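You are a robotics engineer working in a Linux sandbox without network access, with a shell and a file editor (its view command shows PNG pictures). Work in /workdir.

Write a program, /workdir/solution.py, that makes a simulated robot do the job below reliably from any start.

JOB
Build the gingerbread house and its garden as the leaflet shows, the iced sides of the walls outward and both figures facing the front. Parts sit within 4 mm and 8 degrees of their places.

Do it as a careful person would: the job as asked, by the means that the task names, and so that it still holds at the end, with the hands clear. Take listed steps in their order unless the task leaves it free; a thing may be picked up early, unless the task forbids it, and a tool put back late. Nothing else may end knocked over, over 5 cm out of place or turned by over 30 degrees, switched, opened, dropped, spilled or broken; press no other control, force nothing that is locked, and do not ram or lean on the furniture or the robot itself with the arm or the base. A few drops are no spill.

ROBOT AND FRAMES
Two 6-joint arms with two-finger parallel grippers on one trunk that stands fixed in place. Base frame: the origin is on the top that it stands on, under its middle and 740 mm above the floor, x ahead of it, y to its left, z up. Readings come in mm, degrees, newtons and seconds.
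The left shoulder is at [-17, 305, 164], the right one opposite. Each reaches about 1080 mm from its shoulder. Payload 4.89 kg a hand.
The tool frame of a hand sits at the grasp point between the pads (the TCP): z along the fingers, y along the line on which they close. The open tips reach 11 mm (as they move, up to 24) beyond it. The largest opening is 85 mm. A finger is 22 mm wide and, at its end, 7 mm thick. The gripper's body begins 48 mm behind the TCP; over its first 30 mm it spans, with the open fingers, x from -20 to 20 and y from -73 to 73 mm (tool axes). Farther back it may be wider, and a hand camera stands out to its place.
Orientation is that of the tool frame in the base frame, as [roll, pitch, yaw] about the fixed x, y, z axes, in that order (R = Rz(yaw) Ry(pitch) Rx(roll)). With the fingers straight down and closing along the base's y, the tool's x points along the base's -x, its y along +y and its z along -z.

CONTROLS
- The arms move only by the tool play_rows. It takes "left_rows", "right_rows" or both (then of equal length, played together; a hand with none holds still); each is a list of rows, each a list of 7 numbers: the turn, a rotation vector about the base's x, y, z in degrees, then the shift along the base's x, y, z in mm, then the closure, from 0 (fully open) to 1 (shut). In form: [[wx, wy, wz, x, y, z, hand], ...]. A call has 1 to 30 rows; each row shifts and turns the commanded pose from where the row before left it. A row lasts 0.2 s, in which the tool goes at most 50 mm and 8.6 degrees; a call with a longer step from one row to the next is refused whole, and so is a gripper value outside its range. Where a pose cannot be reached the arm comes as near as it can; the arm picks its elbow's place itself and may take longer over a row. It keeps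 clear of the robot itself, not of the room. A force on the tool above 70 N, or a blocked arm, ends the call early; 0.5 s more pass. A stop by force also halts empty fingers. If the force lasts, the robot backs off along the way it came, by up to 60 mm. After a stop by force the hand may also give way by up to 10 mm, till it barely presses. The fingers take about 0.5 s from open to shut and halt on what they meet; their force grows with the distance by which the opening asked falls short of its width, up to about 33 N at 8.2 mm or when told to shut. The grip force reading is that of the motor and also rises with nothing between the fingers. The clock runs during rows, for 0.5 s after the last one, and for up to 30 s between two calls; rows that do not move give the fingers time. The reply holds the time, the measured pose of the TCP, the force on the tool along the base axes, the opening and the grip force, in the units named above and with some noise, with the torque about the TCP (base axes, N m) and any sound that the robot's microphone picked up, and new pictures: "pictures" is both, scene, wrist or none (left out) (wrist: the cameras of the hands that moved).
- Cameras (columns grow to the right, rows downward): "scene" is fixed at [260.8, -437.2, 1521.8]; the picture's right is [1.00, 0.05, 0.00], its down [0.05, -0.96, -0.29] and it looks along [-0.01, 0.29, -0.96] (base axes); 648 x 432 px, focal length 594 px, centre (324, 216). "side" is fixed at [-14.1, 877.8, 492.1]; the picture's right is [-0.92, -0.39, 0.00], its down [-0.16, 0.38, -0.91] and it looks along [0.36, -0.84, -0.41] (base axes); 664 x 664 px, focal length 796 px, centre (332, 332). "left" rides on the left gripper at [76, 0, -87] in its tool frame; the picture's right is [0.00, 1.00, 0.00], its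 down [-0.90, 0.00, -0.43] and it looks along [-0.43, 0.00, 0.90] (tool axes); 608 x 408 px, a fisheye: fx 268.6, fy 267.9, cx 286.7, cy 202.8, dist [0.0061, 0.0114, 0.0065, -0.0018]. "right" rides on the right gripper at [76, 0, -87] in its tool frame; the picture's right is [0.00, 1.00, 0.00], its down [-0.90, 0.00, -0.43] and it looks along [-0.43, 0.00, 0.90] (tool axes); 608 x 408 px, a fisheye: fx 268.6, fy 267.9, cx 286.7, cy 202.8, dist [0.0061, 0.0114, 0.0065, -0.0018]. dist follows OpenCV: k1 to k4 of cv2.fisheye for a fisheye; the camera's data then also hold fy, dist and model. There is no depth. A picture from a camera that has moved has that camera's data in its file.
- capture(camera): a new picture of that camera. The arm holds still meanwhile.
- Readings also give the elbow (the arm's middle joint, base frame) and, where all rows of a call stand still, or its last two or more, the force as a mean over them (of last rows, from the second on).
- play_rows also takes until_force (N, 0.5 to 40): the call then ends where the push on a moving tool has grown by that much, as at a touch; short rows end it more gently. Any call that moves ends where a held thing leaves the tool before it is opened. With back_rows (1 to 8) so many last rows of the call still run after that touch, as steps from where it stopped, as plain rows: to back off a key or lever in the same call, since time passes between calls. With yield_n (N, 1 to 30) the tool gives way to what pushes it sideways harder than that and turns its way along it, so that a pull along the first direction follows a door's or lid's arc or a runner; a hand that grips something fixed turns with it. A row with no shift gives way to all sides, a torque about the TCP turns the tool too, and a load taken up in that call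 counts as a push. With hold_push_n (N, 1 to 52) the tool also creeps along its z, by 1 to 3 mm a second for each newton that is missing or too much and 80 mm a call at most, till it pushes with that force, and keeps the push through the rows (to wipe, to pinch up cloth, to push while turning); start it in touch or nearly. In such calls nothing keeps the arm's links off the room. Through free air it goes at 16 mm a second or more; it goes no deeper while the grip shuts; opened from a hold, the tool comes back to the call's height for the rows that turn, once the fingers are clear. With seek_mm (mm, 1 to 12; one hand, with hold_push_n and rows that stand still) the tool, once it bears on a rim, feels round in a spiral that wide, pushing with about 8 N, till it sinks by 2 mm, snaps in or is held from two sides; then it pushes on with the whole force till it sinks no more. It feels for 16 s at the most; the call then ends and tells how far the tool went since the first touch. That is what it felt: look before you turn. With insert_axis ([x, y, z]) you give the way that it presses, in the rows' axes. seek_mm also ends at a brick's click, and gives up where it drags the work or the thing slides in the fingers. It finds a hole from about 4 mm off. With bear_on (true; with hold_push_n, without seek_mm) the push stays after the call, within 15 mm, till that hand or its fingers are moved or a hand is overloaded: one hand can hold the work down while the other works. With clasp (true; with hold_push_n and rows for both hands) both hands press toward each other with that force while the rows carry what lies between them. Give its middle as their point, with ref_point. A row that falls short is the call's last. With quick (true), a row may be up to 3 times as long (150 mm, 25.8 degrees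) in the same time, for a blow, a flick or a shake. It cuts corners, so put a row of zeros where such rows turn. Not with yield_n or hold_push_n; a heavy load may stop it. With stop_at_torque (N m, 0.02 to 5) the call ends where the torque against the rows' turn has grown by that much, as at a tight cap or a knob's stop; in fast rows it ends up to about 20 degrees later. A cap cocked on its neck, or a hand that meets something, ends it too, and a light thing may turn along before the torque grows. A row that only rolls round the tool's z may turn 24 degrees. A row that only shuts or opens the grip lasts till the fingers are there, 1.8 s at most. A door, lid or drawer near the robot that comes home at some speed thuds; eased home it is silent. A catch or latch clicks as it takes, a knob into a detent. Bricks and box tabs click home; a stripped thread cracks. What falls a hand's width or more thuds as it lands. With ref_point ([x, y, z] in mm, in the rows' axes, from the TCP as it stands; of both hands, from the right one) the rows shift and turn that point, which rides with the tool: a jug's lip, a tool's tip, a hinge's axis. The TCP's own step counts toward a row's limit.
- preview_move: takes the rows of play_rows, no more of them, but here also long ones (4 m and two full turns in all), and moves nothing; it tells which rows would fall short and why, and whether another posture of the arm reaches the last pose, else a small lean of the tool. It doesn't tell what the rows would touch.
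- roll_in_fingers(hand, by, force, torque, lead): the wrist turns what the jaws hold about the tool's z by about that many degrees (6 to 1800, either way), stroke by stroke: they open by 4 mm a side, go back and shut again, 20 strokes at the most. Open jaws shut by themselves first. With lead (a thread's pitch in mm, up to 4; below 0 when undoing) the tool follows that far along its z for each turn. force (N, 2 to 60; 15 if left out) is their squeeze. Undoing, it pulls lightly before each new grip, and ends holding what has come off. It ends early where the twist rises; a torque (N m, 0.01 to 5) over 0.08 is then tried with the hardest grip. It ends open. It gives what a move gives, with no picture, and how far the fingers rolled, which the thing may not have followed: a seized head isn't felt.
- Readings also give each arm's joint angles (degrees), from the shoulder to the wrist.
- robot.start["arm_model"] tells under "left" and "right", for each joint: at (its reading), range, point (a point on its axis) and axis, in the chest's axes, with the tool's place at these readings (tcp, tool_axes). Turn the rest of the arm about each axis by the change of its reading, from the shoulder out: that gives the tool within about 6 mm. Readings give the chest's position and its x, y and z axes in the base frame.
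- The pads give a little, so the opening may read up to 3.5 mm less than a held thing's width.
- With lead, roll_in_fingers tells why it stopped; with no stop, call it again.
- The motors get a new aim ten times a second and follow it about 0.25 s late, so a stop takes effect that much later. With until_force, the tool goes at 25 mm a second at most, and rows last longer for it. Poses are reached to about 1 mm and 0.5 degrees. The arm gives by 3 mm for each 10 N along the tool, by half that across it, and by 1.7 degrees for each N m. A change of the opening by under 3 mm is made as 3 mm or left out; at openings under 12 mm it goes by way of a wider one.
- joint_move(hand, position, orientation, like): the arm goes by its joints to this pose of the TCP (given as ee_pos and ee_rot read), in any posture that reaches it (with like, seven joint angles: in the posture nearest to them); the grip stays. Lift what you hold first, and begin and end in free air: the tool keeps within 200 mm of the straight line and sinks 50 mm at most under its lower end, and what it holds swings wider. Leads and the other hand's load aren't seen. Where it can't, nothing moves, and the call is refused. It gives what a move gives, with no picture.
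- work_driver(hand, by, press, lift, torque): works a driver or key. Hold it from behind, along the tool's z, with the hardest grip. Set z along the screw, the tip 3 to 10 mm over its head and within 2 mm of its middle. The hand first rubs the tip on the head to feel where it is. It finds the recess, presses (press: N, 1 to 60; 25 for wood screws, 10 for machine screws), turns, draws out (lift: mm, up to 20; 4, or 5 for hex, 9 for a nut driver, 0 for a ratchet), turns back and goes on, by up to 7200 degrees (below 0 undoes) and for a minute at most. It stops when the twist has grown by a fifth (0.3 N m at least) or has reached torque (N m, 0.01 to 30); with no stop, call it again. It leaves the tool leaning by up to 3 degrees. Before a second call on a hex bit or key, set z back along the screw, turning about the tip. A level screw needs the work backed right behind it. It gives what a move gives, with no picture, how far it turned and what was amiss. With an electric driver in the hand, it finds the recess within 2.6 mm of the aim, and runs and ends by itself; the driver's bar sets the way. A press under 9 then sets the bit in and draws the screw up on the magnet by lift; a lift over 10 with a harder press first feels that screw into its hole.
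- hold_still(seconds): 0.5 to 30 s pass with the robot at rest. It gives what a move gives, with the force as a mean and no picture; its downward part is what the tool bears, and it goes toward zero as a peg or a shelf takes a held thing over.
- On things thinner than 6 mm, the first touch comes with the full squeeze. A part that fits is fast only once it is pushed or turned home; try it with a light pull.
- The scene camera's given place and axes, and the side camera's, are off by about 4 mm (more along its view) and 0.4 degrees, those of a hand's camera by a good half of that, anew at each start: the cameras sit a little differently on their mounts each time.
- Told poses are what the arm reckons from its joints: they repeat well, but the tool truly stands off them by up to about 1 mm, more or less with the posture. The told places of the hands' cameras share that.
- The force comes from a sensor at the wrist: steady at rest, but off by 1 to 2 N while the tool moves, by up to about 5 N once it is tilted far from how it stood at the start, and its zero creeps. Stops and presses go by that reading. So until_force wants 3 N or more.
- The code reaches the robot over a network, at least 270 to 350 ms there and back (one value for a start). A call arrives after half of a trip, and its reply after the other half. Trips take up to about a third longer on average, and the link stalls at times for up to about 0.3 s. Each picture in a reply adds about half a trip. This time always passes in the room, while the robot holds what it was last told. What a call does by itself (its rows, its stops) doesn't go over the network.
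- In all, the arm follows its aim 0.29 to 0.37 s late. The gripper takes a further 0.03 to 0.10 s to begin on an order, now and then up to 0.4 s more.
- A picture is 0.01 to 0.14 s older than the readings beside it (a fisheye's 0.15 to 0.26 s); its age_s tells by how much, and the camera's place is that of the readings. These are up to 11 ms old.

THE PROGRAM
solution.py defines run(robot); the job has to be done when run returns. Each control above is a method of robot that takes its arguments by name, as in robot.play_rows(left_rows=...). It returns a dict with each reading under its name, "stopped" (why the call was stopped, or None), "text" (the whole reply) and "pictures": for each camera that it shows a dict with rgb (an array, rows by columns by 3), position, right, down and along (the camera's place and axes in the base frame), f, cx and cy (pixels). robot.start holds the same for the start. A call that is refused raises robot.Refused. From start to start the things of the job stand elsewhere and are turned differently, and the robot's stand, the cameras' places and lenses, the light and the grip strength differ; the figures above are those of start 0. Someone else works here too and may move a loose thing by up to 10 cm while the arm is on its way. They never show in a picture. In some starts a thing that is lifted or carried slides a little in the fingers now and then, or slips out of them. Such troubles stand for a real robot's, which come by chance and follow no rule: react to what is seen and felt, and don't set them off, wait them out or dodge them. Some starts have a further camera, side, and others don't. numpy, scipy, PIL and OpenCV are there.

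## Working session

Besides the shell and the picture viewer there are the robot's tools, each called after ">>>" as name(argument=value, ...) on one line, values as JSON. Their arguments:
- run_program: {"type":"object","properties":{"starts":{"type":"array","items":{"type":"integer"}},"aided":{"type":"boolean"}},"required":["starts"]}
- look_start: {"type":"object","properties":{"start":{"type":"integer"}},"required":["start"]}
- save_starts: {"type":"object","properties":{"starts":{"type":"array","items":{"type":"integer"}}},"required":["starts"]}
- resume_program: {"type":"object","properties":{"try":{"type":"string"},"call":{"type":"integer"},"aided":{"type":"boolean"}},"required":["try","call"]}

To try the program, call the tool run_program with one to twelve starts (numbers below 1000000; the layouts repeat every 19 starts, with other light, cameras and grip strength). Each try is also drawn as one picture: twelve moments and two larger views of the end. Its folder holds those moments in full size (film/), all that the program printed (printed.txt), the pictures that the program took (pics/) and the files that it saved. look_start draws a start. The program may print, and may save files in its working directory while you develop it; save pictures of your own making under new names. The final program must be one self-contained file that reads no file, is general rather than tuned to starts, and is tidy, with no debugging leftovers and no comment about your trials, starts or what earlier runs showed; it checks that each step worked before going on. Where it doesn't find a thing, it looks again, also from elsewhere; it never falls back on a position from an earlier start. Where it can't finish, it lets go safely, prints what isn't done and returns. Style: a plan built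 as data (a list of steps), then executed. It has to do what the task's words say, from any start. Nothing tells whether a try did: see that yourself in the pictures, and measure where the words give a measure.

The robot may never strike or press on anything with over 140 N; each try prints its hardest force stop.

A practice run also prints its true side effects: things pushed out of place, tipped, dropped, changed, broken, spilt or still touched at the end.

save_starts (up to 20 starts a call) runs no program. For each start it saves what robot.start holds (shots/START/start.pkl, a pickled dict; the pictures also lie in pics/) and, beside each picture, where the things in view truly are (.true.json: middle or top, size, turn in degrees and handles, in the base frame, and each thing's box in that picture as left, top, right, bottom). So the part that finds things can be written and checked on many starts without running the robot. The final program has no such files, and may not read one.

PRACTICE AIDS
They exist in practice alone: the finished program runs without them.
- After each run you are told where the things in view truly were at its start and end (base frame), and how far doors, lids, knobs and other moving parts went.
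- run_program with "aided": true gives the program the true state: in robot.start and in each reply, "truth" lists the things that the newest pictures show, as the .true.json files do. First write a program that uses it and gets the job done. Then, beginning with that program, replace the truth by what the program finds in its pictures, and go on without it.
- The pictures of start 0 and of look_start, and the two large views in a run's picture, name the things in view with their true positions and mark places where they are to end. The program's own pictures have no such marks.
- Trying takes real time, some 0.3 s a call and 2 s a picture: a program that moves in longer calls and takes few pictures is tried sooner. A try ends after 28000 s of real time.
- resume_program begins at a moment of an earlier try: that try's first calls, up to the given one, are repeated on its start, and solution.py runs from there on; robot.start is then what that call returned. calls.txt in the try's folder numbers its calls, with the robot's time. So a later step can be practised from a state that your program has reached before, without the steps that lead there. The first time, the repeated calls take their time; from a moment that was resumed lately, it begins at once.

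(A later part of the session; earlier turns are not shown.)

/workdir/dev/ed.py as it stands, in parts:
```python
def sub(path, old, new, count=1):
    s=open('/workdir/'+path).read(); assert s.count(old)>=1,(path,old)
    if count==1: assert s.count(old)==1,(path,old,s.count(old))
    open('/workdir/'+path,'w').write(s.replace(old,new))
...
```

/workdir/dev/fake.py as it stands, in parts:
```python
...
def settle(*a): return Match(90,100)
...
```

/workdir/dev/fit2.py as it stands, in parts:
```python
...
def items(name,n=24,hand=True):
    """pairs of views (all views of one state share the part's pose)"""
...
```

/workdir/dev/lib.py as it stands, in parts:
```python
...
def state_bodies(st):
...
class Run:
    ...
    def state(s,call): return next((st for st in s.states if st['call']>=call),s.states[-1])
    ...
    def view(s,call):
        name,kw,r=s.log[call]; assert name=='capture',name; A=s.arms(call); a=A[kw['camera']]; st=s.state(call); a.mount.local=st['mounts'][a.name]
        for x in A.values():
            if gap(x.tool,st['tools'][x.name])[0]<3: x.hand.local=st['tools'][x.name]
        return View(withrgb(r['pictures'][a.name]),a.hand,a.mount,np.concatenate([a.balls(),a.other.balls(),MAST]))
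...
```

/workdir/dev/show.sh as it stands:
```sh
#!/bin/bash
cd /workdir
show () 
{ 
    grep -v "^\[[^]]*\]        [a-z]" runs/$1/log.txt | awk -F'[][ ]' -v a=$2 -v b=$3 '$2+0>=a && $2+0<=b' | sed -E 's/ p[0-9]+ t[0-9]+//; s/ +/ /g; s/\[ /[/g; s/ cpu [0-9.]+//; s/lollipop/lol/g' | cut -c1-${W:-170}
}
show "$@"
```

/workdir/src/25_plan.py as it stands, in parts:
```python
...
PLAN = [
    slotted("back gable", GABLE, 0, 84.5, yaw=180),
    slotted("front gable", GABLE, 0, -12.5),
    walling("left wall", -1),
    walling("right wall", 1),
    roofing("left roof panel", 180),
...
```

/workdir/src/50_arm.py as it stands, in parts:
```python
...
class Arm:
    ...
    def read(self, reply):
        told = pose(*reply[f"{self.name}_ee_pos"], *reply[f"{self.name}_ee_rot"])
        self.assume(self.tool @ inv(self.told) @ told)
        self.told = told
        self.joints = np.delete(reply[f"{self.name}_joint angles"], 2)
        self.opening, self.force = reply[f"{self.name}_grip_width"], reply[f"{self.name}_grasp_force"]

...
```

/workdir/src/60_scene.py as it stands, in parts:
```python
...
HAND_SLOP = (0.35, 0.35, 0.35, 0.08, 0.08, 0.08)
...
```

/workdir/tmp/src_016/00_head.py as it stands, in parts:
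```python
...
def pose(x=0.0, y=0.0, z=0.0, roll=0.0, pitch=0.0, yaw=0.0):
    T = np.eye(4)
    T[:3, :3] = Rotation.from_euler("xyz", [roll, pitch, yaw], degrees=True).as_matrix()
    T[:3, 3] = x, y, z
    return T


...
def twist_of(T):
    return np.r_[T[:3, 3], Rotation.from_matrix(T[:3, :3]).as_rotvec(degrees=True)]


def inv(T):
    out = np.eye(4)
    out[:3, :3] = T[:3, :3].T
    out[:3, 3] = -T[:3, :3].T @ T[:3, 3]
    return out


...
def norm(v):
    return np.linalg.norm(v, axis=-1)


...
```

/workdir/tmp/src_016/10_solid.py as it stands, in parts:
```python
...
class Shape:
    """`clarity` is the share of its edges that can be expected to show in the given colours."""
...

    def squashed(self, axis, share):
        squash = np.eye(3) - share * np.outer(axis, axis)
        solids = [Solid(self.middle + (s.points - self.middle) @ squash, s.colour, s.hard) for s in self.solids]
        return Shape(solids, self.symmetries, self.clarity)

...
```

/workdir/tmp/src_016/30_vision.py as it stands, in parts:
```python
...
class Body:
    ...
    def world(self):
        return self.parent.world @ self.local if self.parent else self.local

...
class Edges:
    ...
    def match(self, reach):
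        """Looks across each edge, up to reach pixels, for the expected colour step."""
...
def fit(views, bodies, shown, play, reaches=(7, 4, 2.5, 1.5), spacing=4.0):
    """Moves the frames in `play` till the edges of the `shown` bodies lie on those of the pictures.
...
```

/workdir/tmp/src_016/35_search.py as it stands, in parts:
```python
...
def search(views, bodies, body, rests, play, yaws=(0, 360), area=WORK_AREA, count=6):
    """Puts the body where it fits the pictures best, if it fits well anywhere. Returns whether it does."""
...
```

View /workdir/tmp/a.png

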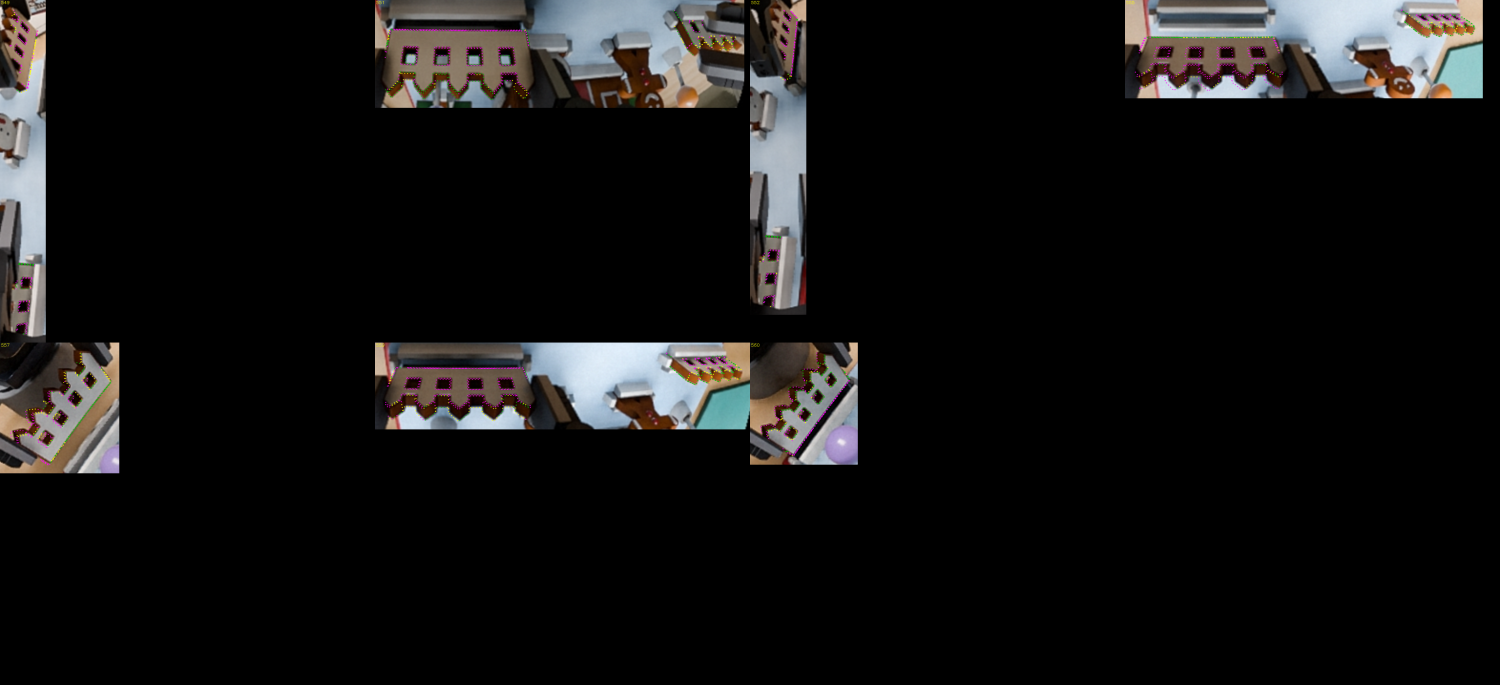

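```bash
cd /workdir; sed -n '1,/^class Match/p' src/30_vision.py
```

```text
# ----------------------------------------------------------------------------
# Vision: the shapes are drawn as a camera should see them and fitted to its edges
# ----------------------------------------------------------------------------


class Body:
    """A shape, or a mere frame, at a pose that is given in its parent or else in the base frame."""

    def __init__(self, name, shape=None, local=None, parent=None, kind=None):
        self.name, self.shape, self.local, self.parent, self.kind = name, shape, local, parent, kind

    @property
    def world(self):
        return self.parent.world @ self.local if self.parent else self.local

    def chain(self):
        return [self, *(self.parent.chain() if self.parent else ())]

    def put(self, world, parent=None):
        self.local, self.parent = inv(parent.world) @ world if parent else world, parent


class View:
    """A picture from a hand's camera. `balls` stand for the robot, which hides a part of the scene."""

    def __init__(self, picture, hand, mount, balls):
        self.rgb = np.asarray(picture["rgb"], np.float32)
        self.focal = np.array([picture["f"], picture.get("fy", picture["f"])])
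        self.centre = np.array([picture["cx"], picture["cy"]])
        self.fisheye = picture.get("model") == "fisheye"
        self.distortion = np.r_[np.asarray(picture.get("dist", np.zeros(4)))[::-1], 1.0]
        self.hand, self.mount = hand, mount
        self.robot_depth = self.depth_of(balls)

    @property
    def camera(self):
        return self.hand.local @ self.mount.local

    def depth_of(self, balls):
        image = np.full(self.rgb.shape[:2], 1e5, np.float32)
        eye, axis = self.camera[:3, 3], self.camera[:3, 2]
        turn = np.arange(12)[:, None] * np.pi / 6
        for ball in balls[np.argsort(-norm(balls[:, :3] - eye))]:
            distance, ray = norm(ball[:3] - eye), unit(ball[:3] - eye)
            if distance > 1.3 * ball[3] and ray @ axis > 0.2:
                side = unit(np.cross(ray, axis + 1e-3))
                rim = np.cos(turn) * side + np.sin(turn) * np.cross(ray, side)
                outline = self.project(eye + 100 * (ray + rim * math.tan(math.asin(ball[3] / distance))))
                cv2.fillConvexPoly(image, np.round(outline).astype(np.int32), float(distance - ball[3]))
        return image

    def project(self, points):
        q = apply(inv(self.camera), points)
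        if self.fisheye:
            radius = np.maximum(norm(q[..., :2]), 1e-9)
            angle = np.minimum(np.arctan2(radius, q[..., 2]), 1.5)
            scale = angle * np.polyval(self.distortion, angle ** 2) / radius
        else:
            scale = 1 / np.maximum(q[..., 2], 1.0)
        return self.centre + self.focal * q[..., :2] * scale[..., None]

    def rays(self, pixels):
        q = (np.asarray(pixels, float) - self.centre) / self.focal
        radius = np.maximum(norm(q), 1e-9)
        angle = np.arctan(radius)
        for _ in range(6 if self.fisheye else 0):
            angle = radius / np.polyval(self.distortion, angle ** 2)
        rays = np.concatenate([q * (np.sin(angle) / radius)[..., None], np.cos(angle)[..., None]], -1)
        return rays @ self.camera[:3, :3].T

    def shows(self, pixels, border=3):
        height, width = self.rgb.shape[:2]
        inside = np.all((pixels > border) & (pixels < np.array([width, height]) - 1 - border), axis=-1)
        return inside & (norm((pixels - self.centre) / self.focal) < 1.1) if self.fisheye else inside

    def colours(self, pixels):
        """The picture at a two-dimensional array of pixel positions."""
        pixels = pixels.astype(np.float32)
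        return cv2.remap(self.rgb, pixels[..., 0], pixels[..., 1], cv2.INTER_LINEAR, borderMode=cv2.BORDER_REPLICATE)

    def draw(self, bodies, pixels):
        """Expected colour and depth at these pixels, and whether the robot shows there."""
        rays, origin = self.rays(pixels).reshape(-1, 3), self.camera[:3, 3]
        depth = np.where(rays[:, 2] < -0.1, origin[2] / np.maximum(-rays[:, 2], 0.1), 1e4)
        colour = np.where(depth[:, None] < 1e4, WOOD, ROOM).astype(float)
        for body in bodies:
            T = body.world
            d, normal, c = body.shape.cast(apply(inv(T), origin), rays @ T[:3, :3])
            nearer = d < depth
            depth[nearer] = d[nearer]
            colour[nearer] = c[nearer] * np.clip(0.64 + 0.48 * normal[nearer] @ T[2, :3], 0.5, 1.0)[:, None]
        size = pixels.shape[:-1]
        return colour.reshape(*size, 3), depth.reshape(size), look_up(self.robot_depth, pixels) < depth.reshape(size)


def look_up(image, pixels):
    column, row = np.moveaxis(np.round(pixels).astype(int), -1, 0)
    return image[np.clip(row, 0, image.shape[0] - 1), np.clip(column, 0, image.shape[1] - 1)]


OPPONENT = np.array([[0.13, 0.13, 0.13], [1.0, -1.0, 0.0], [0.0, 1.0, -1.0]]).T
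HALF_PIXELS = np.arange(-5, 6) * 0.5
WINDOW = np.exp(-0.5 * (HALF_PIXELS / 1.5) ** 2)


class Edges:
    """Points on those edges of a body that should show in a view, each with its expected colour step."""

    def __init__(self, view, body, bodies, spacing=4.0):
        self.view, self.body = view, body
        shape, T = body.shape, body.world
        eye = apply(inv(T), view.camera[:3, 3])
        facing = np.einsum("esk,ek->es", shape.sides, eye - shape.ends[:, 0]) > 0
        sharp = np.einsum("ek,ek->e", shape.sides[:, 0], shape.sides[:, 1]) < 0.9
        chosen = np.flatnonzero((facing[:, 0] != facing[:, 1]) | (facing.all(1) & sharp))
        ends = view.project(apply(T, shape.ends[chosen]))
        counts = np.floor(np.minimum(norm(ends[:, 1] - ends[:, 0]), 600) / spacing + 0.6).astype(int)
        self.edge = np.repeat(chosen, counts)
        self.fraction = np.concatenate([[], *((np.arange(n) + 0.5) / max(n, 1) for n in counts)])
        span = shape.ends[self.edge, 1] - shape.ends[self.edge, 0]
        self.points, self.tangents = shape.ends[self.edge, 0] + self.fraction[:, None] * span, unit(span)
        self.keep(view.shows(self.locate()[0]))

        _, depth, _ = view.draw(bodies, self.locate()[0])
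        self.keep(depth > norm(self.points - eye) - 1.0)
        pixels, normals = self.locate()
        across = np.arange(-6, 7) * 0.5 + 0.25
        colour, _, hidden = view.draw(bodies, pixels[:, None] + across[:-1, None] * normals[:, None])
        steps = np.diff(colour @ OPPONENT, axis=1) / (colour.mean((1, 2))[:, None, None] + 25)
        own = norm(steps[:, 5])
        blur = np.exp(-0.5 * ((HALF_PIXELS[:, None] - HALF_PIXELS) / 0.7) ** 2)
        pattern = np.einsum("ij,njc->nic", blur / blur[5].sum(), steps) * WINDOW[:, None]
        strength = np.sqrt((pattern ** 2).sum((1, 2)))
        good = (own > 0.05) & (strength > 0.018) & ~hidden.any(1)
        self.keep(good)
        self.pattern, self.strength = (pattern / np.maximum(strength, 1e-9)[:, None, None])[good], strength[good]
        self.targets = self.normals = self.weights = None

    def keep(self, mask):
        self.points, self.tangents = self.points[mask], self.tangents[mask]
        self.edge, self.fraction = self.edge[mask], self.fraction[mask]

    def locate(self):
        T = self.body.world
        pixels = self.view.project(apply(T, self.points))
        along = unit(self.view.project(apply(T, self.points + 0.2 * self.tangents)) - pixels)
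        return pixels, along[:, ::-1] * [-1, 1]

    def match(self, reach):
        """Looks across each edge, up to reach pixels, for the expected colour step."""
        pixels, normals = self.locate()
        self.targets, self.normals, self.weights = pixels, normals, np.zeros(len(pixels))
        if not len(pixels):
            return
        half = int(round(2 * reach)) + 1
        across = np.arange(-half - 6, half + 6) * 0.5 + 0.25
        line = pixels[:, None] + across[:, None] * normals[:, None]
        along = normals[:, None, ::-1] * [1, -1]
        colour = sum(self.view.colours(line + k * along) for k in (-1, 0, 1)) / 3
        slide = np.lib.stride_tricks.sliding_window_view
        steps = slide(np.diff(colour @ OPPONENT, axis=1), 11, axis=1) * WINDOW
        brightness = slide(colour.mean(2), 12, axis=1).mean(2) + 25
        response = np.einsum("nsck,nkc->ns", steps, self.pattern)
        likeness = response / np.sqrt((steps ** 2).sum((2, 3)) + 1e-5 * brightness ** 2)
        contrast = np.minimum(response / brightness / self.strength[:, None], 1.0)
        offsets = np.arange(-half, half + 1) * 0.5
        peak = np.zeros(response.shape, bool)
        peak[:, 1:-1] = (response[:, 1:-1] >= response[:, :-2]) & (response[:, 1:-1] > response[:, 2:])
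        quality = np.where(peak & (contrast > 0.2) & (likeness > 0.5), np.sqrt(np.abs(contrast)) * likeness ** 2, 0)
        best = np.clip((quality * np.exp(-0.5 * (offsets / reach) ** 2)).argmax(1), 1, 2 * half - 1)
        rows = np.arange(len(best))
        before, at, after = (response[rows, best + k] for k in (-1, 0, 1))
        fine = np.clip(0.5 * (before - after) / np.minimum(before - 2 * at + after, -1e-9), -0.5, 0.5)
        self.targets = pixels + (offsets[best] + 0.5 * fine)[:, None] * normals
        self.weights = quality[rows, best] * np.minimum(self.strength / 0.05, 1.0)

    def misses(self):
        return ((self.locate()[0] - self.targets) * self.normals).sum(1)

    def slopes(self):
        """How the misses change with a twist of each frame that carries the body or the camera."""
        points = apply(self.body.world, self.points)
        here = self.view.project(points)
        gradient = np.stack([((self.view.project(points + 0.1 * axis) - here) * self.normals).sum(1) / 0.1
                             for axis in np.eye(3)], axis=1)
        links = [(link, link.world, 1) for link in self.body.chain()]
        links += [(self.view.hand, self.view.hand.local, -1), (self.view.mount, self.view.camera, -1)]
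        result = []
        for link, frame, sign in links:
            g = sign * gradient @ frame[:3, :3]
            result.append((link, np.c_[g, np.radians(np.cross(apply(inv(frame), points), g))]))
        return result

    def agreement(self):
        """The weight of the points that lie on a matching edge, and the weight to be expected."""
        worth = np.minimum(self.strength / 0.05, 1.0)
        found = worth * (self.weights > 0) * np.exp(-0.5 * (self.misses() / 0.9) ** 2)
        return found.sum(), worth.sum() * self.body.shape.clarity


@dataclass(frozen=True)
class Match:
```

```bash
cd /workdir; export OMP_NUM_THREADS=1; grep -n "clarity" src/*.py | cut -c1-160; cat > dev/t_held.py <<'EOF'
exec(open('/workdir/dev/lib.py').read())
import re,collections
S=collections.defaultdict(list)
for d in sorted(glob.glob(f'/workdir/runs/{sys.argv[1]}*')):
    R=Run(d.split('/')[-1])
    for l in open(d+'/log.txt'):
        m=re.match(r'\[(\d+) .*(   held |does not sit)',l)
        if not m or 'stem' in l: continue
        c=int(m[1]); B=state_bodies(R.state(c)); part=next((b for b in B if b.par=='hand'),None)
        if part is None or 'lolli' in part.name: continue
        if not re.search(sys.argv[2],part.name): continue
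        cs=[k for k in range(c-4,c+1) if R.log[k][0]=='capture']; cs=[next(k for k in cs[::-1] if R.log[k][1]['camera']==h) for h in('left','right') if any(R.log[k][1]['camera']==h for k in cs)]
        V=[R.view(k) for k in cs]; T=part.local
        mt=fit(V,B,[part],{part:(1.5,1,1.5,0.5,1,0.5)})[part]; part.local=T@pose(7,0,-4,0,15,0); m2=fit(V,B,[part],{part:(.3,.1,.3,0.1,.3,0.1)})[part]
        S[part.name].append((round(mt.share,2),round(m2.share,2),d[-2:],c,'!' if 'sit' in l else ''))
for k,v in S.items():
    v.sort(); print(k,len(v),'median',v[len(v)//2][0],'wrong max',sorted(x[1] for x in v)[-3:],'lowest',*[f'{x[0]}/{x[1]}{x[4]}' for x in v[:16]])
EOF
(python3 dev/t_held.py 019 "fence" & python3 dev/t_held.py 019_start4[0-4] "gable|wall|roof|stick|tree|man" ; wait)
```

```text
src/10_solid.py:34:    """`clarity` is the share of its edges that can be expected to show in the given colours."""
src/10_solid.py:36:    def __init__(self, solids, symmetries=np.eye(4)[None], clarity=1.0):
src/10_solid.py:37:        self.solids, self.symmetries, self.clarity = solids, symmetries, clarity
src/10_solid.py:71:        return Shape(solids, self.symmetries, self.clarity)
src/20_kit.py:110:    return Shape([lathe([(STICK_RADIUS, -59.7), (STICK_RADIUS, 59.7)], ICING, pose(pitch=90))], spins(2), clarity=0.65)
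src/30_vision.py:198:        return found.sum(), worth.sum() * self.body.shape.clarity
fence 124 median 0.55 wrong max [np.float64(0.5), np.float64(0.53), np.float64(0.7)] lowest 0.24/0.08! 0.25/0.08! 0.26/0.06! 0.29/0.09! 0.3/0.06 0.3/0.08! 0.3/0.14 0.31/0.06! 0.31/0.06! 0.31/0.07 0.34/0.06! 0.34/0.09! 0.34/0.13 0.34/0.2! 0.35/0.06! 0.35/0.06!
gable 30 median 0.84 wrong max [np.float64(0.26), np.float64(0.29), np.float64(0.29)] lowest 0.76/0.19 0.76/0.26 0.77/0.16 0.78/0.18 0.79/0.17 0.79/0.18 0.79/0.29 0.8/0.13 0.8/0.16 0.81/0.19 0.81/0.21 0.82/0.13 0.82/0.14 0.82/0.17 0.82/0.29 0.84/0.19
wall 50 median 0.78 wrong max [np.float64(0.28), np.float64(0.29), np.float64(0.3)] lowest 0.66/0.19 0.67/0.17 0.67/0.19 0.69/0.11 0.7/0.1 0.7/0.28 0.71/0.25 0.71/0.27 0.72/0.15 0.73/0.12 0.73/0.27 0.74/0.16 0.74/0.19 0.74/0.19 0.75/0.18 0.75/0.19
roof panel 40 median 0.59 wrong max [np.float64(0.18), np.float64(0.18), np.float64(0.19)] lowest 0.49/0.11 0.52/0.09 0.52/0.19 0.53/0.09 0.53/0.09 0.54/0.09 0.54/0.18 0.55/0.08 0.55/0.11 0.55/0.16 0.55/0.18 0.56/0.1 0.56/0.11 0.56/0.11 0.56/0.12 0.57/0.14
candy stick 15 median 0.81 wrong max [np.float64(0.38), np.float64(0.4), np.float64(0.42)] lowest 0.32/0.11 0.6/0.27 0.62/0.2 0.7/0.42 0.76/0.2 0.76/0.22 0.77/0.22 0.81/0.14 0.81/0.19 0.81/0.28 0.82/0.38 0.84/0.4 0.86/0.21 0.94/0.31 0.95/0.24
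forked tree half 37 median 0.68 wrong max [np.float64(0.3), np.float64(0.31), np.float64(0.33)] lowest 0.61/0.33 0.62/0.15 0.63/0.14 0.63/0.16 0.64/0.08 0.64/0.24 0.65/0.14 0.65/0.14 0.65/0.21 0.66/0.2 0.66/0.21 0.67/0.16 0.67/0.19 0.67/0.2 0.68/0.18 0.68/0.2
pointed tree half 45 median 0.73 wrong max [np.float64(0.23), np.float64(0.24), np.float64(0.24)] lowest 0.59/0.09 0.59/0.12 0.6/0.12 0.64/0.09 0.64/0.14 0.65/0.11 0.66/0.16 0.67/0.1 0.67/0.16 0.68/0.09 0.68/0.12 0.69/0.09 0.69/0.15 0.69/0.21 0.7/0.13 0.7/0.14
gingerbread man 12 median 0.66 wrong max [np.float64(0.13), np.float64(0.14), np.float64(0.15)] lowest 0.52/0.13 0.53/0.14 0.57/0.12 0.6/0.15 0.64/0.08 0.65/0.13 0.66/0.05 0.67/0.09 0.68/0.12 0.7/0.09 0.71/0.09 0.74/0.08
snowman 12 median 0.57 wrong max [np.float64(0.1), np.float64(0.12), np.float64(0.12)] lowest 0.49/0.09 0.52/0.02 0.53/0.12 0.55/0.07 0.55/0.08 0.56/0.08 0.57/0.07 0.57/0.09 0.58/0.09 0.62/0.1 0.65/0.08 0.66/0.12
```

```bash
cd /workdir; export OMP_NUM_THREADS=1; python3 - <<'EOF'
exec(open('/workdir/dev/ed.py').read())
sub('src/10_solid.py','''    def squashed(self, axis, share):
''','''    def squashed(self, axis, share):
        """The shape as it is between the fingers, and in their shade."""
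''')
sub('src/10_solid.py','Shape(solids, self.symmetries, self.clarity)','Shape(solids, self.symmetries, 0.8 * self.clarity)')
EOF
grep -n "def biscuit" -A12 src/20_kit.py; dev/show.sh 019_start42 32 400 | grep -v "felt\|survey\|   fit\| fit [0-9]" | grep -v "held \[" | cut -c1-150 | awk 'NR<14 || /\[(2[7-9][0-9]|3[0-9][0-9])\]/'
```

```text
39:def biscuit(outlines, coat=None, piping=()):
40-    """A flat part: its convex pieces, a coat of icing on both sides, and what is piped on its front."""
41-    solids = [slab(outline, (-THICKNESS / 2, THICKNESS / 2), BISCUIT) for outline in outlines]
42-    if coat:
43-        solids += [slab(inset(outline, 0.6), (-3.7, 3.7), coat, hard=False) for outline in outlines]
44-    for level, (outline, colour) in enumerate(piping):
45-        solids.append(slab(outline, (FRONT[0] - 0.02 * level, FRONT[1]), colour, hard=False))
46-    return Shape(solids, spins(2 if coat else 1))
47-
48-
49-def gable_shape():
50-    door = [arc(0, 35.6, radius, 0, 180) + [(-radius, 14), (radius, 14)] for radius in (14.5, 11.6)]
51-    piping = [(door[0], ICING), (door[1], RED), (arc(0, 72, 10.5, 0, 330, 12), ICING)]
[32] mounts [array([-0.17, -0.18, -1.05, -0.12, 0.07, 0.16]), array([-1.35, 0.79, 1.61, -0.17, 0.03, 0.11])] board [271.5 123. 0. -0.1 0. -175.4]
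[32] STEP back gable 0
[32] chose back gable [278.3 38.8 11.9 0.1 -0. 4.6] cost 3.2
[32] pick right gable [347.2 -93. 8. 0. -0. -90.1] grip 0 tilt 0 tool in part [-0. 0. 101.9 180. 0. 180. ]
[40] grip 6.5 -> 6.7 0.7
[42] grip 6.45 -> 6.7 2.9
[47] SETBACK the board is not where it was
[55] STEP back gable 1
[59] held doubt [-0.2 0.1 0.1 0.6 -0.3 0.3] w 6.7 2.1 on board [-0.2 84.6 49.8 -0.7 -0. 180. ]
[69] placed back gable off by [-0.2 0.5 -0.2 0.2 -0.1 0.8]
[69] STEP front gable 0
[69] chose front gable [217. 118.6 12.1 -0. -0. -176.8] cost 3.4
[69] pick left gable [346.4 388.5 8.2 0. -0.1 -87.9] grip 0 tilt 0 tool in part [0. -0. 101.9 180. 0. -0. ]
[273] placed left forked tree half off by [-0.3 0.1 -0. 0.2 0.2 0. ]
[273] STEP right forked tree half 0
[273] chose right forked tree half [113. 48. 12. -0.1 0.1 -86.8] cost 4.2
[273] pick left forked tree half [298. 448. 8.2 0. -0.1 -87.9] grip 0 tilt 0 tool in part [-0. 0. 61.9 180. 0. 180. ]
[282] grip 6.5 -> 6.7 1.7
[284] grip 6.45 -> 6.7 3.1
[291] held doubt [-1.2 0.3 0.9 -0.3 -0.5 0.2] w 6.7 3.0 on board [107.6 49.7 48.9 0.5 -0.4 -90.3]
[295] stopped: stopped in row 7 (left hand): the force on the tool changed by as much as was asked; the commanded pose now lies on the row's line, as 
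[297] held doubt [-0.3 0. -0.1 -0.1 -0.2 0. ] w 6.7 2.4 on board [108.1 51.2 19.2 0.2 -0.4 -89.8]
[299] stopped: stopped in row 8 (left hand): the force on the tool changed by as much as was asked; the commanded pose now lies on the row's line, as 
[301] held doubt [-1.2 -0. -1.3 0.1 -0.3 -0.1] w 6.7 2.9 on board [107.6 51.5 22.3 -0.2 -0.3 -90.2]
[303] stopped: stopped in row 9 (left hand): the force on the tool changed by as much as was asked; the commanded pose now lies on the row's line, as 
[305] held doubt [-0.5 -0. -0.1 0. -0.3 -0. ] w 6.7 2.9 on board [107.6 51.1 19.8 0.1 -0.3 -90.1]
[306] SETBACK the forked tree half does not go into its place
[319] STEP right forked tree half 1
[325] held doubt [1.8 0.1 -1.2 0.3 1.3 -0.2] w 6.7 3.0 on board [108.4 48.2 51.2 -0.6 1.7 90.2]
[335] placed right forked tree half off by [0.9 0.3 -0.8 0.3 0.2 0.1]
[335] STEP left pointed tree half 0
[335] chose left pointed tree half [329. 59.6 12. -0.1 -0.1 -176.7] cost 5.0
[335] pick right pointed tree half [347.1 -204.8 8.1 0.1 0. -90.1] grip 0 tilt 0 tool in part [0. -0. 86.9 180. 0. -0. ]
[343] grip 6.5 -> 6.7 3.3
[348] held doubt [-0.4 0.1 0.7 0.2 1.1 -0.1] w 6.7 3.1 on board [-110.1 52.7 99.8 0.3 -1.1 179.9]
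[352] stopped: stopped in row 20 (right hand): the force on the tool changed by as much as was asked; the commanded pose now lies on the row's line, a
[354] held doubt [-0. 0. 0. -0.1 -0.2 0. ] w 6.7 3.4 on board [-108.1 52.2 12.7 -0.1 0. 180. ]
[358] placed left pointed tree half off by [-0. 0.1 0.7 -0.1 -0.1 -0.8]
[358] STEP right pointed tree half 0
[358] chose right pointed tree half [112.8 47.8 12.3 -0.1 -0.1 -176.7] cost 5.5
[358] pick left pointed tree half [342. 500.9 8.1 0. -0.1 -87.9] grip 0 tilt 0 tool in part [-0. 0. 86.9 180. 0. 180. ]
[366] grip 6.5 -> 6.7 3.1
[367] STEP right pointed tree half 1
[371] held doubt [-0.7 0.3 1.8 0. 0.4 -0.5] w 6.7 3.0 on board [-100.6 -337.3 44.1 0.5 0.4 89.5]
[381] placed rack off by [-0.7 0.3 -0.1 0.4 0.1 -0.2]
[381] STEP right pointed tree half 2
[381] chose right pointed tree half [112.8 47.8 12.3 -0.1 -0.1 -176.7] cost 5.1
[381] pick left pointed tree half [298.4 449.4 8. 0.5 0.1 -88.2] grip 0 tilt 0 tool in part [-0. 0. 86.9 180. 0. 180. ]
[389] grip 6.5 -> 6.7 3.2
[390] STEP right pointed tree half 3
[397] held doubt [0.9 0.4 0.6 0.2 -0.7 -0.7] w 6.7 3.5 on board [-100.5 -337. 46.5 -0.4 -0.6 -90.1]
```

View /workdir/runs/019_start42/film.png

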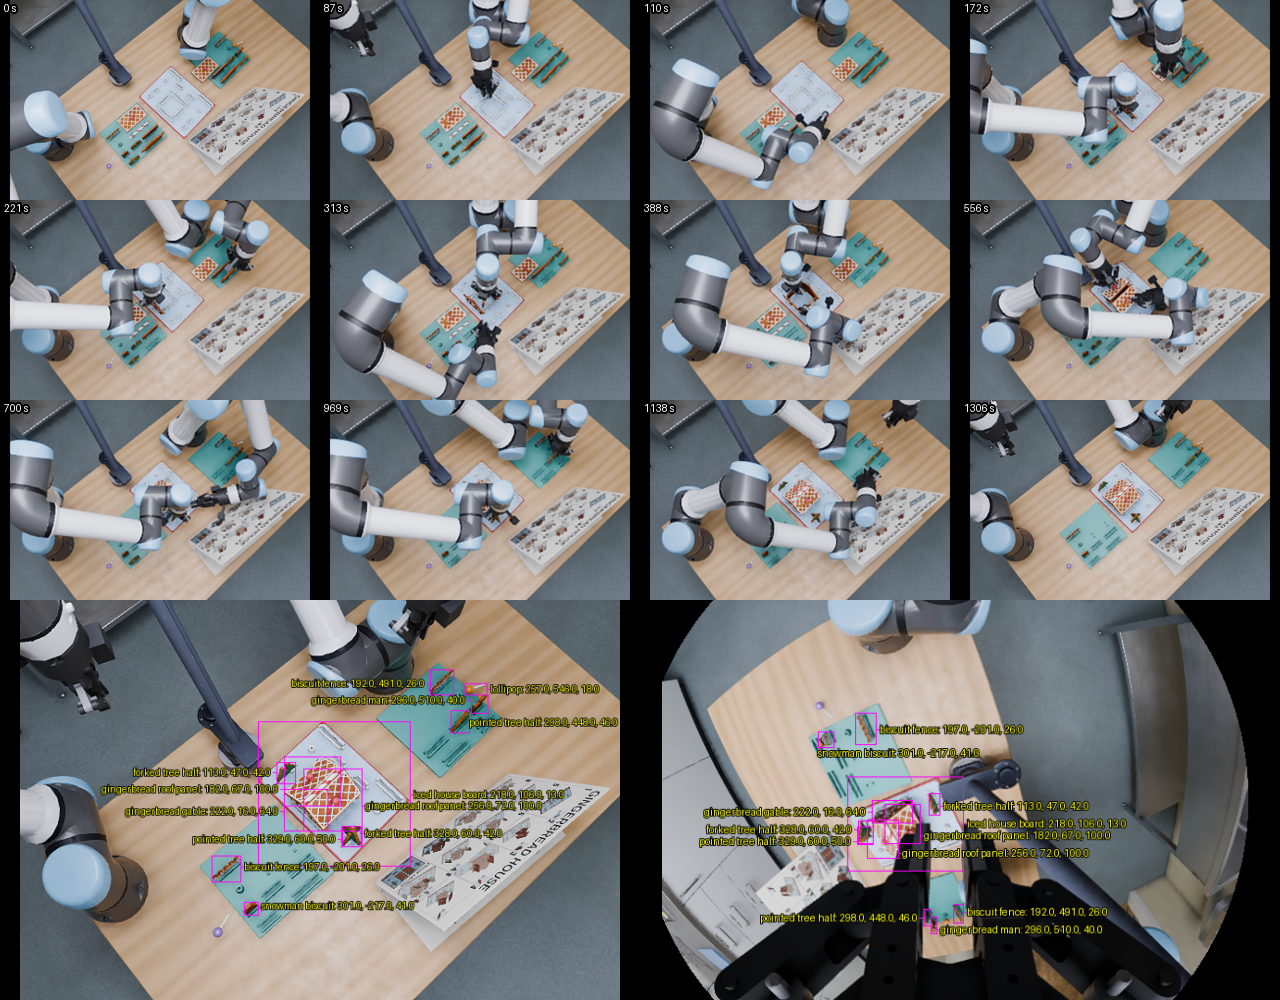

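```bash
cd /workdir; export OMP_NUM_THREADS=1; cat > dev/track.py <<'EOF'
exec(open('/workdir/dev/lib.py').read())
# track.py RUN STEPINDEX first last : how a built part stands in each close picture
R=Run(sys.argv[1]); step=PLAN[int(sys.argv[2])]; out=[]
for c in range(int(sys.argv[3]),min(int(sys.argv[4]),len(R.log))):
    if R.log[c][0]!='capture': continue
    B=state_bodies(R.state(c)); bd=next(b for b in B if b.name=='board'); P=bd.world@step.place
    part=min((b for b in B if b.name==step.kind.name),key=lambda b:norm(b.world[:3,3]-P[:3,3]))
    eye=np.array(R.log[c][2]['pictures'][R.log[c][1]['camera']]['position'])
    if norm(part.world[:3,3]-P[:3,3])>8 or norm(eye-P[:3,3])>330: continue
    v=R.view(c); fit([v],B,[bd],{v.hand:HAND_SLOP})
    m=settle([v],B,part,part,[(P@pose(roll=a),0) for a in(0,-5,5)],(0.5,0.5,0.3,3,0.3,0.5))
    if m.expected>60: out.append(f'{c}:{twist_of(inv(P)@part.local)[3]:.1f}({m.share:.2f})')
print(*out)
EOF
python3 dev/track.py 019_start42 0 66 360; grep "STEP\|stopped" runs/019_start42/log.txt | cut -c1-60 | head -22 | tr '\n' ';'
```

```text
68:-0.1(0.75) 69:0.9(0.87) 83:-0.2(0.92) 85:-0.2(0.86) 87:-0.2(0.92) 88:-0.2(0.86) 90:-0.2(0.92) 91:-0.3(0.85) 94:-0.2(0.92) 95:-0.3(0.87) 99:0.1(0.88) 101:-0.8(0.72) 107:-0.3(0.92) 109:-0.1(0.72) 111:-0.2(0.91) 112:-0.1(0.71) 114:-0.4(0.90) 115:-0.1(0.70) 118:5.6(0.58) 121:5.3(0.58) 124:5.0(0.89) 125:5.4(0.57) 136:5.5(0.83) 138:5.2(0.71) 140:5.5(0.79) 141:5.2(0.72) 144:5.3(0.69) 147:5.0(0.67) 150:5.4(0.70) 153:6.0(0.81) 154:5.4(0.69) 158:5.7(0.83) 165:5.7(0.82) 167:5.3(0.72) 183:5.1(0.84) 218:4.8(0.69) 220:4.6(0.66) 260:5.1(0.52) 265:5.3(0.65) 268:5.6(0.68) 272:5.1(0.54) 288:5.2(0.61) 291:3.8(0.73) 293:5.1(0.72) 294:3.6(0.72) 296:5.1(0.72) 297:3.7(0.71) 300:5.1(0.77) 301:3.6(0.71) 304:4.9(0.67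) 305:3.6(0.71) 325:5.0(0.77) 328:5.0(0.77) 331:5.0(0.76) 335:5.0(0.77)
[32 p10 t110] STEP back gable 0;[55 p16 t177] STEP back gable 1;[69 p24 t208] STEP front gable 0;[95 p34 t268] STEP left wall 0;[125 p48 t338] STEP right wall 0;[154 p62 t398] STEP left roof panel 0;[188 p78 t500] STEP right roof panel 0;[216 p90 t574] STEP candy stick 0;[247 p102 t651] STEP left forked tree half 0;[273 p112 t719] STEP right forked tree half 0;[295 p118 t782]    stopped: stopped in row 7 (left hand): th;[299 p120 t790]    stopped: stopped in row 8 (left hand): th;[303 p122 t798]    stopped: stopped in row 9 (left hand): th;[319 p127 t837] STEP right forked tree half 1;[335 p135 t881] STEP left pointed tree half 0;[352 p141 t933]    stopped: stopped in row 20 (right hand): ;[358 p145 t942] STEP right pointed tree half 0;[367 p147 t965] STEP right pointed tree half 1;[381 p155 t989] STEP right pointed tree half 2;[390 p157 t1008] STEP right pointed tree half 3;[407 p165 t1055] STEP right pointed tree half 4;[423 p167 t1095] STEP right pointed tree half 5;
```

```bash
cd /workdir; wc -l src/*.py; ls runs | tail -15; cat src/20_kit.py
```

```text
    90 src/00_head.py
   135 src/10_solid.py
   172 src/20_kit.py
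   189 src/25_plan.py
   307 src/30_vision.py
   134 src/35_search.py
   144 src/40_robot.py
   291 src/50_arm.py
   234 src/60_scene.py
   415 src/70_work.py
  2111 total
016_start9
017_start6
018_start6
019_start38
019_start39
019_start40
019_start41
019_start42
019_start43
019_start44
019_start45
019_start46
019_start47
019_start48
019_start49
# ----------------------------------------------------------------------------
# The kit. A flat part's frame lies at the middle of its foot, z up, its iced side toward -y
# ----------------------------------------------------------------------------

THICKNESS = 7.0
TRAY_TOP = 8.0
BOARD_TOP = 12.0
RAIL_TOP = 22.0
SOCKET_TOP = 26.0
BALL_RADIUS = 10.5
BALL_HEIGHT = 47.5
STEM_RADIUS = 2.3
STICK_RADIUS = 5.1
GUMDROP_RADIUS = 8.3
ROOF_PITCH = 40.0
FRONT = (-4.1, -3.4)


def spins(count):
    return np.array([pose(yaw=yaw) for yaw in np.arange(count) * 360 / count])


def box(x0, x1, z0, z1):
    return [(x0, z0), (x1, z0), (x1, z1), (x0, z1)]


def both_sides(*outlines):
    return [*outlines, *map(mirrored, outlines)]


def inset(outline, by):
    points = np.array(outline, float)
    points = points[ConvexHull(points).vertices]
    normals = unit(np.roll(points, -1, 0) - points)[:, ::-1] * [1, -1]
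    before = np.roll(normals, 1, 0)
    return points - by * (normals + before) / (1 + (normals * before).sum(1))[:, None]


def biscuit(outlines, coat=None, piping=()):
    """A flat part: its convex pieces, a coat of icing on both sides, and what is piped on its front."""
    solids = [slab(outline, (-THICKNESS / 2, THICKNESS / 2), BISCUIT) for outline in outlines]
    if coat:
        solids += [slab(inset(outline, 0.6), (-3.7, 3.7), coat, hard=False) for outline in outlines]
    for level, (outline, colour) in enumerate(piping):
        solids.append(slab(outline, (FRONT[0] - 0.02 * level, FRONT[1]), colour, hard=False))
    return Shape(solids, spins(2 if coat else 1))


def gable_shape():
    door = [arc(0, 35.6, radius, 0, 180) + [(-radius, 14), (radius, 14)] for radius in (14.5, 11.6)]
    piping = [(door[0], ICING), (door[1], RED), (arc(0, 72, 10.5, 0, 330, 12), ICING)]
    piping += [(outline, ICING) for outline in both_sides(box(22.9, 41.6, 25.4, 45.2))]
    piping += [(outline, BISCUIT) for outline in both_sides(box(25.9, 38.6, 28.4, 42.2))]
    pieces = [symmetric([(50, 0), (50, 62), (0, 104)]),
              *both_sides([(49, 42), (59, 47.8), (62.3, 51.7), (49, 62.9)],
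                          [(59, 47.8), (66.5, 55.7), (62.4, 59.1), (55.8, 51.3)])]
    return biscuit(pieces, piping=piping)


def wall_shape():
    piping = [(outline, ICING) for outline in both_sides(box(8.3, 31.7, 20.3, 45.7))]
    piping += [(outline, YELLOW) for outline in both_sides(box(11.3, 28.7, 23.3, 42.7))]
    return biscuit([box(-44, 44, 0, 56)], piping=piping)


def forked_shape():
    return biscuit([symmetric([(28, 0), (28, 12), (14.6, 32.6)]),
                    *both_sides([(4.1, 29.6), (21.4, 29.6), (10.6, 50), (4.1, 50)],
                                [(4.1, 48), (15.4, 48), (8.8, 60), (6, 60), (4.1, 57)])], GREEN)


def pointed_shape():
    return biscuit([symmetric([(15.4, 48), (0, 76)]), box(-9, 9, 33.4, 51),
                    *both_sides([(6, 0), (28, 0), (28, 12), (14.6, 32.6), (4.1, 32.6), (4.1, 3)],
                                [(4.1, 29.6), (21.4, 29.6), (10.6, 50), (4.1, 50)])], GREEN)


def fence_shape():
    pickets = [box(x - 4.7, x + 4.7, 0, 29.6) + [(x, 35.5)] for x in np.arange(-2, 3) * 15.6]
    return biscuit([box(-35.9, 35.9, 0, 11.2), box(-35.9, 35.9, 20.2, 25.5), *pickets], ICING)


def snowman_shape():
    rounds = [arc(0, 23.2, 15.7, 0, 340, 18), arc(0, 45, 11.3, 0, 340, 18)]
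    hat = [box(-9.9, 9.9, 54, 57), box(-6.4, 6.4, 54.5, 65)]
    piping = [(inset(outline, 0.5), ICING) for outline in rounds] + [(inset(outline, 0.7), BLACK) for outline in hat]
    return biscuit([box(-15.8, 15.8, 0, 10.3), *rounds, *hat], piping=piping + [(box(-10, 10, 33.7, 38.2), RED)])


def man_shape():
    face = [*both_sides(arc(3.6, 57, 1.6, 0, 300, 6)), arc(0, 53.2, 7, 200, 340, 5)]
    piping = [(outline, ICING) for outline in face + both_sides(box(15.1, 18.7, 33.5, 44.1))]
    return biscuit([symmetric([(15.8, 0), (15.8, 12.4), (8.7, 26.2)]), box(-8.7, 8.7, 24, 48),
                    symmetric(arc(15.9, 38.9, 5.9, -90, 90)), arc(0, 54.1, 10.3, 0, 340, 18)], piping=piping)


def roof_shape():
    solids = [block((-62, 62), (-37.5, 37.5), (0, THICKNESS), BISCUIT),
              lathe([(GUMDROP_RADIUS, THICKNESS), (GUMDROP_RADIUS, 17.5), (6.8, 20.6), (4.4, 23)], RED)]
    strips = [box(-59.4, 59.4, s * 32.2, s * 35) for s in (-1, 1)]
    strips += [box(s * 56.6, s * 59.4, -33, 33) for s in (-1, 1)]
    for slope, offset in itertools.product((-1, 1), np.arange(-3, 4) * 25.0):
        ends = max(-57.5, offset - 33), min(57.5, offset + 33)
        strips.append([(x + d, slope * (x - d - offset)) for x in ends for d in (-0.9, 0.9)])
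    solids += [layer(strip, (THICKNESS - 0.1, THICKNESS + 1), ICING, hard=False) for strip in strips]
    return Shape(solids, spins(2))


def stick_shape():
    return Shape([lathe([(STICK_RADIUS, -59.7), (STICK_RADIUS, 59.7)], ICING, pose(pitch=90))], spins(2), clarity=0.65)


def lollipop_shape(colour):
    """Its frame lies at the middle of the ball, with the stem along -z."""
    return Shape([lathe(arc(0, 0, BALL_RADIUS + 0.1, -80, 80, 9), colour),
                  lathe([(STEM_RADIUS, -BALL_HEIGHT), (STEM_RADIUS, -9)], ICING, sides=12)], spins(72))


def rail(at, span, clear, foot, top, colour):
    """A rail along x, `clear` away from the axis on its +y side, with a lead-in at its top."""
    profile = [(0, foot), (0, top - 2), (2, top), (5.2, top), (7, foot)]
    return Solid(apply(at, [(x, clear + y, z) for y, z in profile for x in span]), colour)


def groove(at, span, clear, foot, top, colour):
    return [rail(at, span, clear, foot, top, colour),
            rail(at @ pose(yaw=180), [-x for x in span], clear, foot, top, colour)]


def board_shape():
    """Its frame lies under its middle, with x to the right and the front toward -y."""
    icing = BOARD_TOP, RAIL_TOP, ICING

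    def stops(at, half):
        return groove(at @ pose(yaw=90), (-3.4, 3.4), half + 0.7, *icing)

    corners = [arc(x * 129, y * 94, 12, a, a + 90, 5) for x, y, a in ((1, 1, 0), (-1, 1, 90), (-1, -1, 180), (1, -1, 270))]
    solids = [block((-145, 145), (-110, 110), (0, 8.6), RED), layer(sum(corners, []), (8, BOARD_TOP + 0.3), SNOW)]
    for at in (pose(0, -12.5), pose(0, 84.5, yaw=180)):
        solids += [rail(at, (-34, 34), 3.8, *icing), rail(at @ pose(yaw=180), (-50, 50), 3.8, *icing), *stops(at, 50)]
    for at, half in ((pose(-34, -58), 16), (pose(40, -58), 16), (pose(-96, -90), 36), (pose(96, -90), 36)):
        solids += groove(at, (-half, half), 3.8, *icing) + stops(at, half)
    for side in (-1, 1):
        tree = pose(side * 108, 52, yaw=90)
        solids += groove(pose(side * 46.5, 36, yaw=90), (-32, 32), 3.8, *icing) + stops(tree, 28)
        solids += groove(tree, (10.2, 26), 3.8, *icing) + groove(tree, (-26, -10.2), 3.8, *icing)
        solids.append(lathe([(10, BOARD_TOP), (7.1, SOCKET_TOP)], ICING, pose(side * 108, -34)))
    return Shape(solids)


# Middle and half length of the right tray's racks; the left tray is its mirror image.
RACKS = {"gable": (-42, 92, 40), "wall": (-64, 46, 35), "forked": (20, 46, 27.7), "pointed": (70, 92, 27.7),
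         "figure": (82, 46, 17.5), "fence": (66, -58, 31.6)}


def tray_shape(side):
    solids = [block((-113.4 * side, 109.6 * side), (-107.5, 107.5), (0, TRAY_TOP), TEAL),
              lathe([(10, TRAY_TOP), (6.6, 21)], TEAL, pose(side * 73.4, -5.5))]
    for x, y, half in RACKS.values():
        solids += groove(pose(side * x, y), (-half, half), 3.9, TRAY_TOP, 18.2, TEAL)
    for x in (-77, 3) if side > 0 else ():
        solids += groove(pose(x, 2), (-4, 4), 5.5, TRAY_TOP, 14, TEAL)
    return Shape(solids)


def leaflet_shape():
    """The leaflet on its stand. Its frame lies at the middle of its lower edge."""
    card = Solid([(x, y + back, z) for x in (-211.5, 211.5) for y, z in ((0, 0), (149, 263.5)) for back in (0, 3)], PAPER)
    ribs = [Solid([(x + d, y, z) for d in (-1, 1) for y, z in ((5, 0), (120, 205), (175, 0))], PAPER) for x in (-150, 150)]
    return Shape([card, block((-210.5, 210.5), (3, 192), (0, 2), PAPER), *ribs])
```

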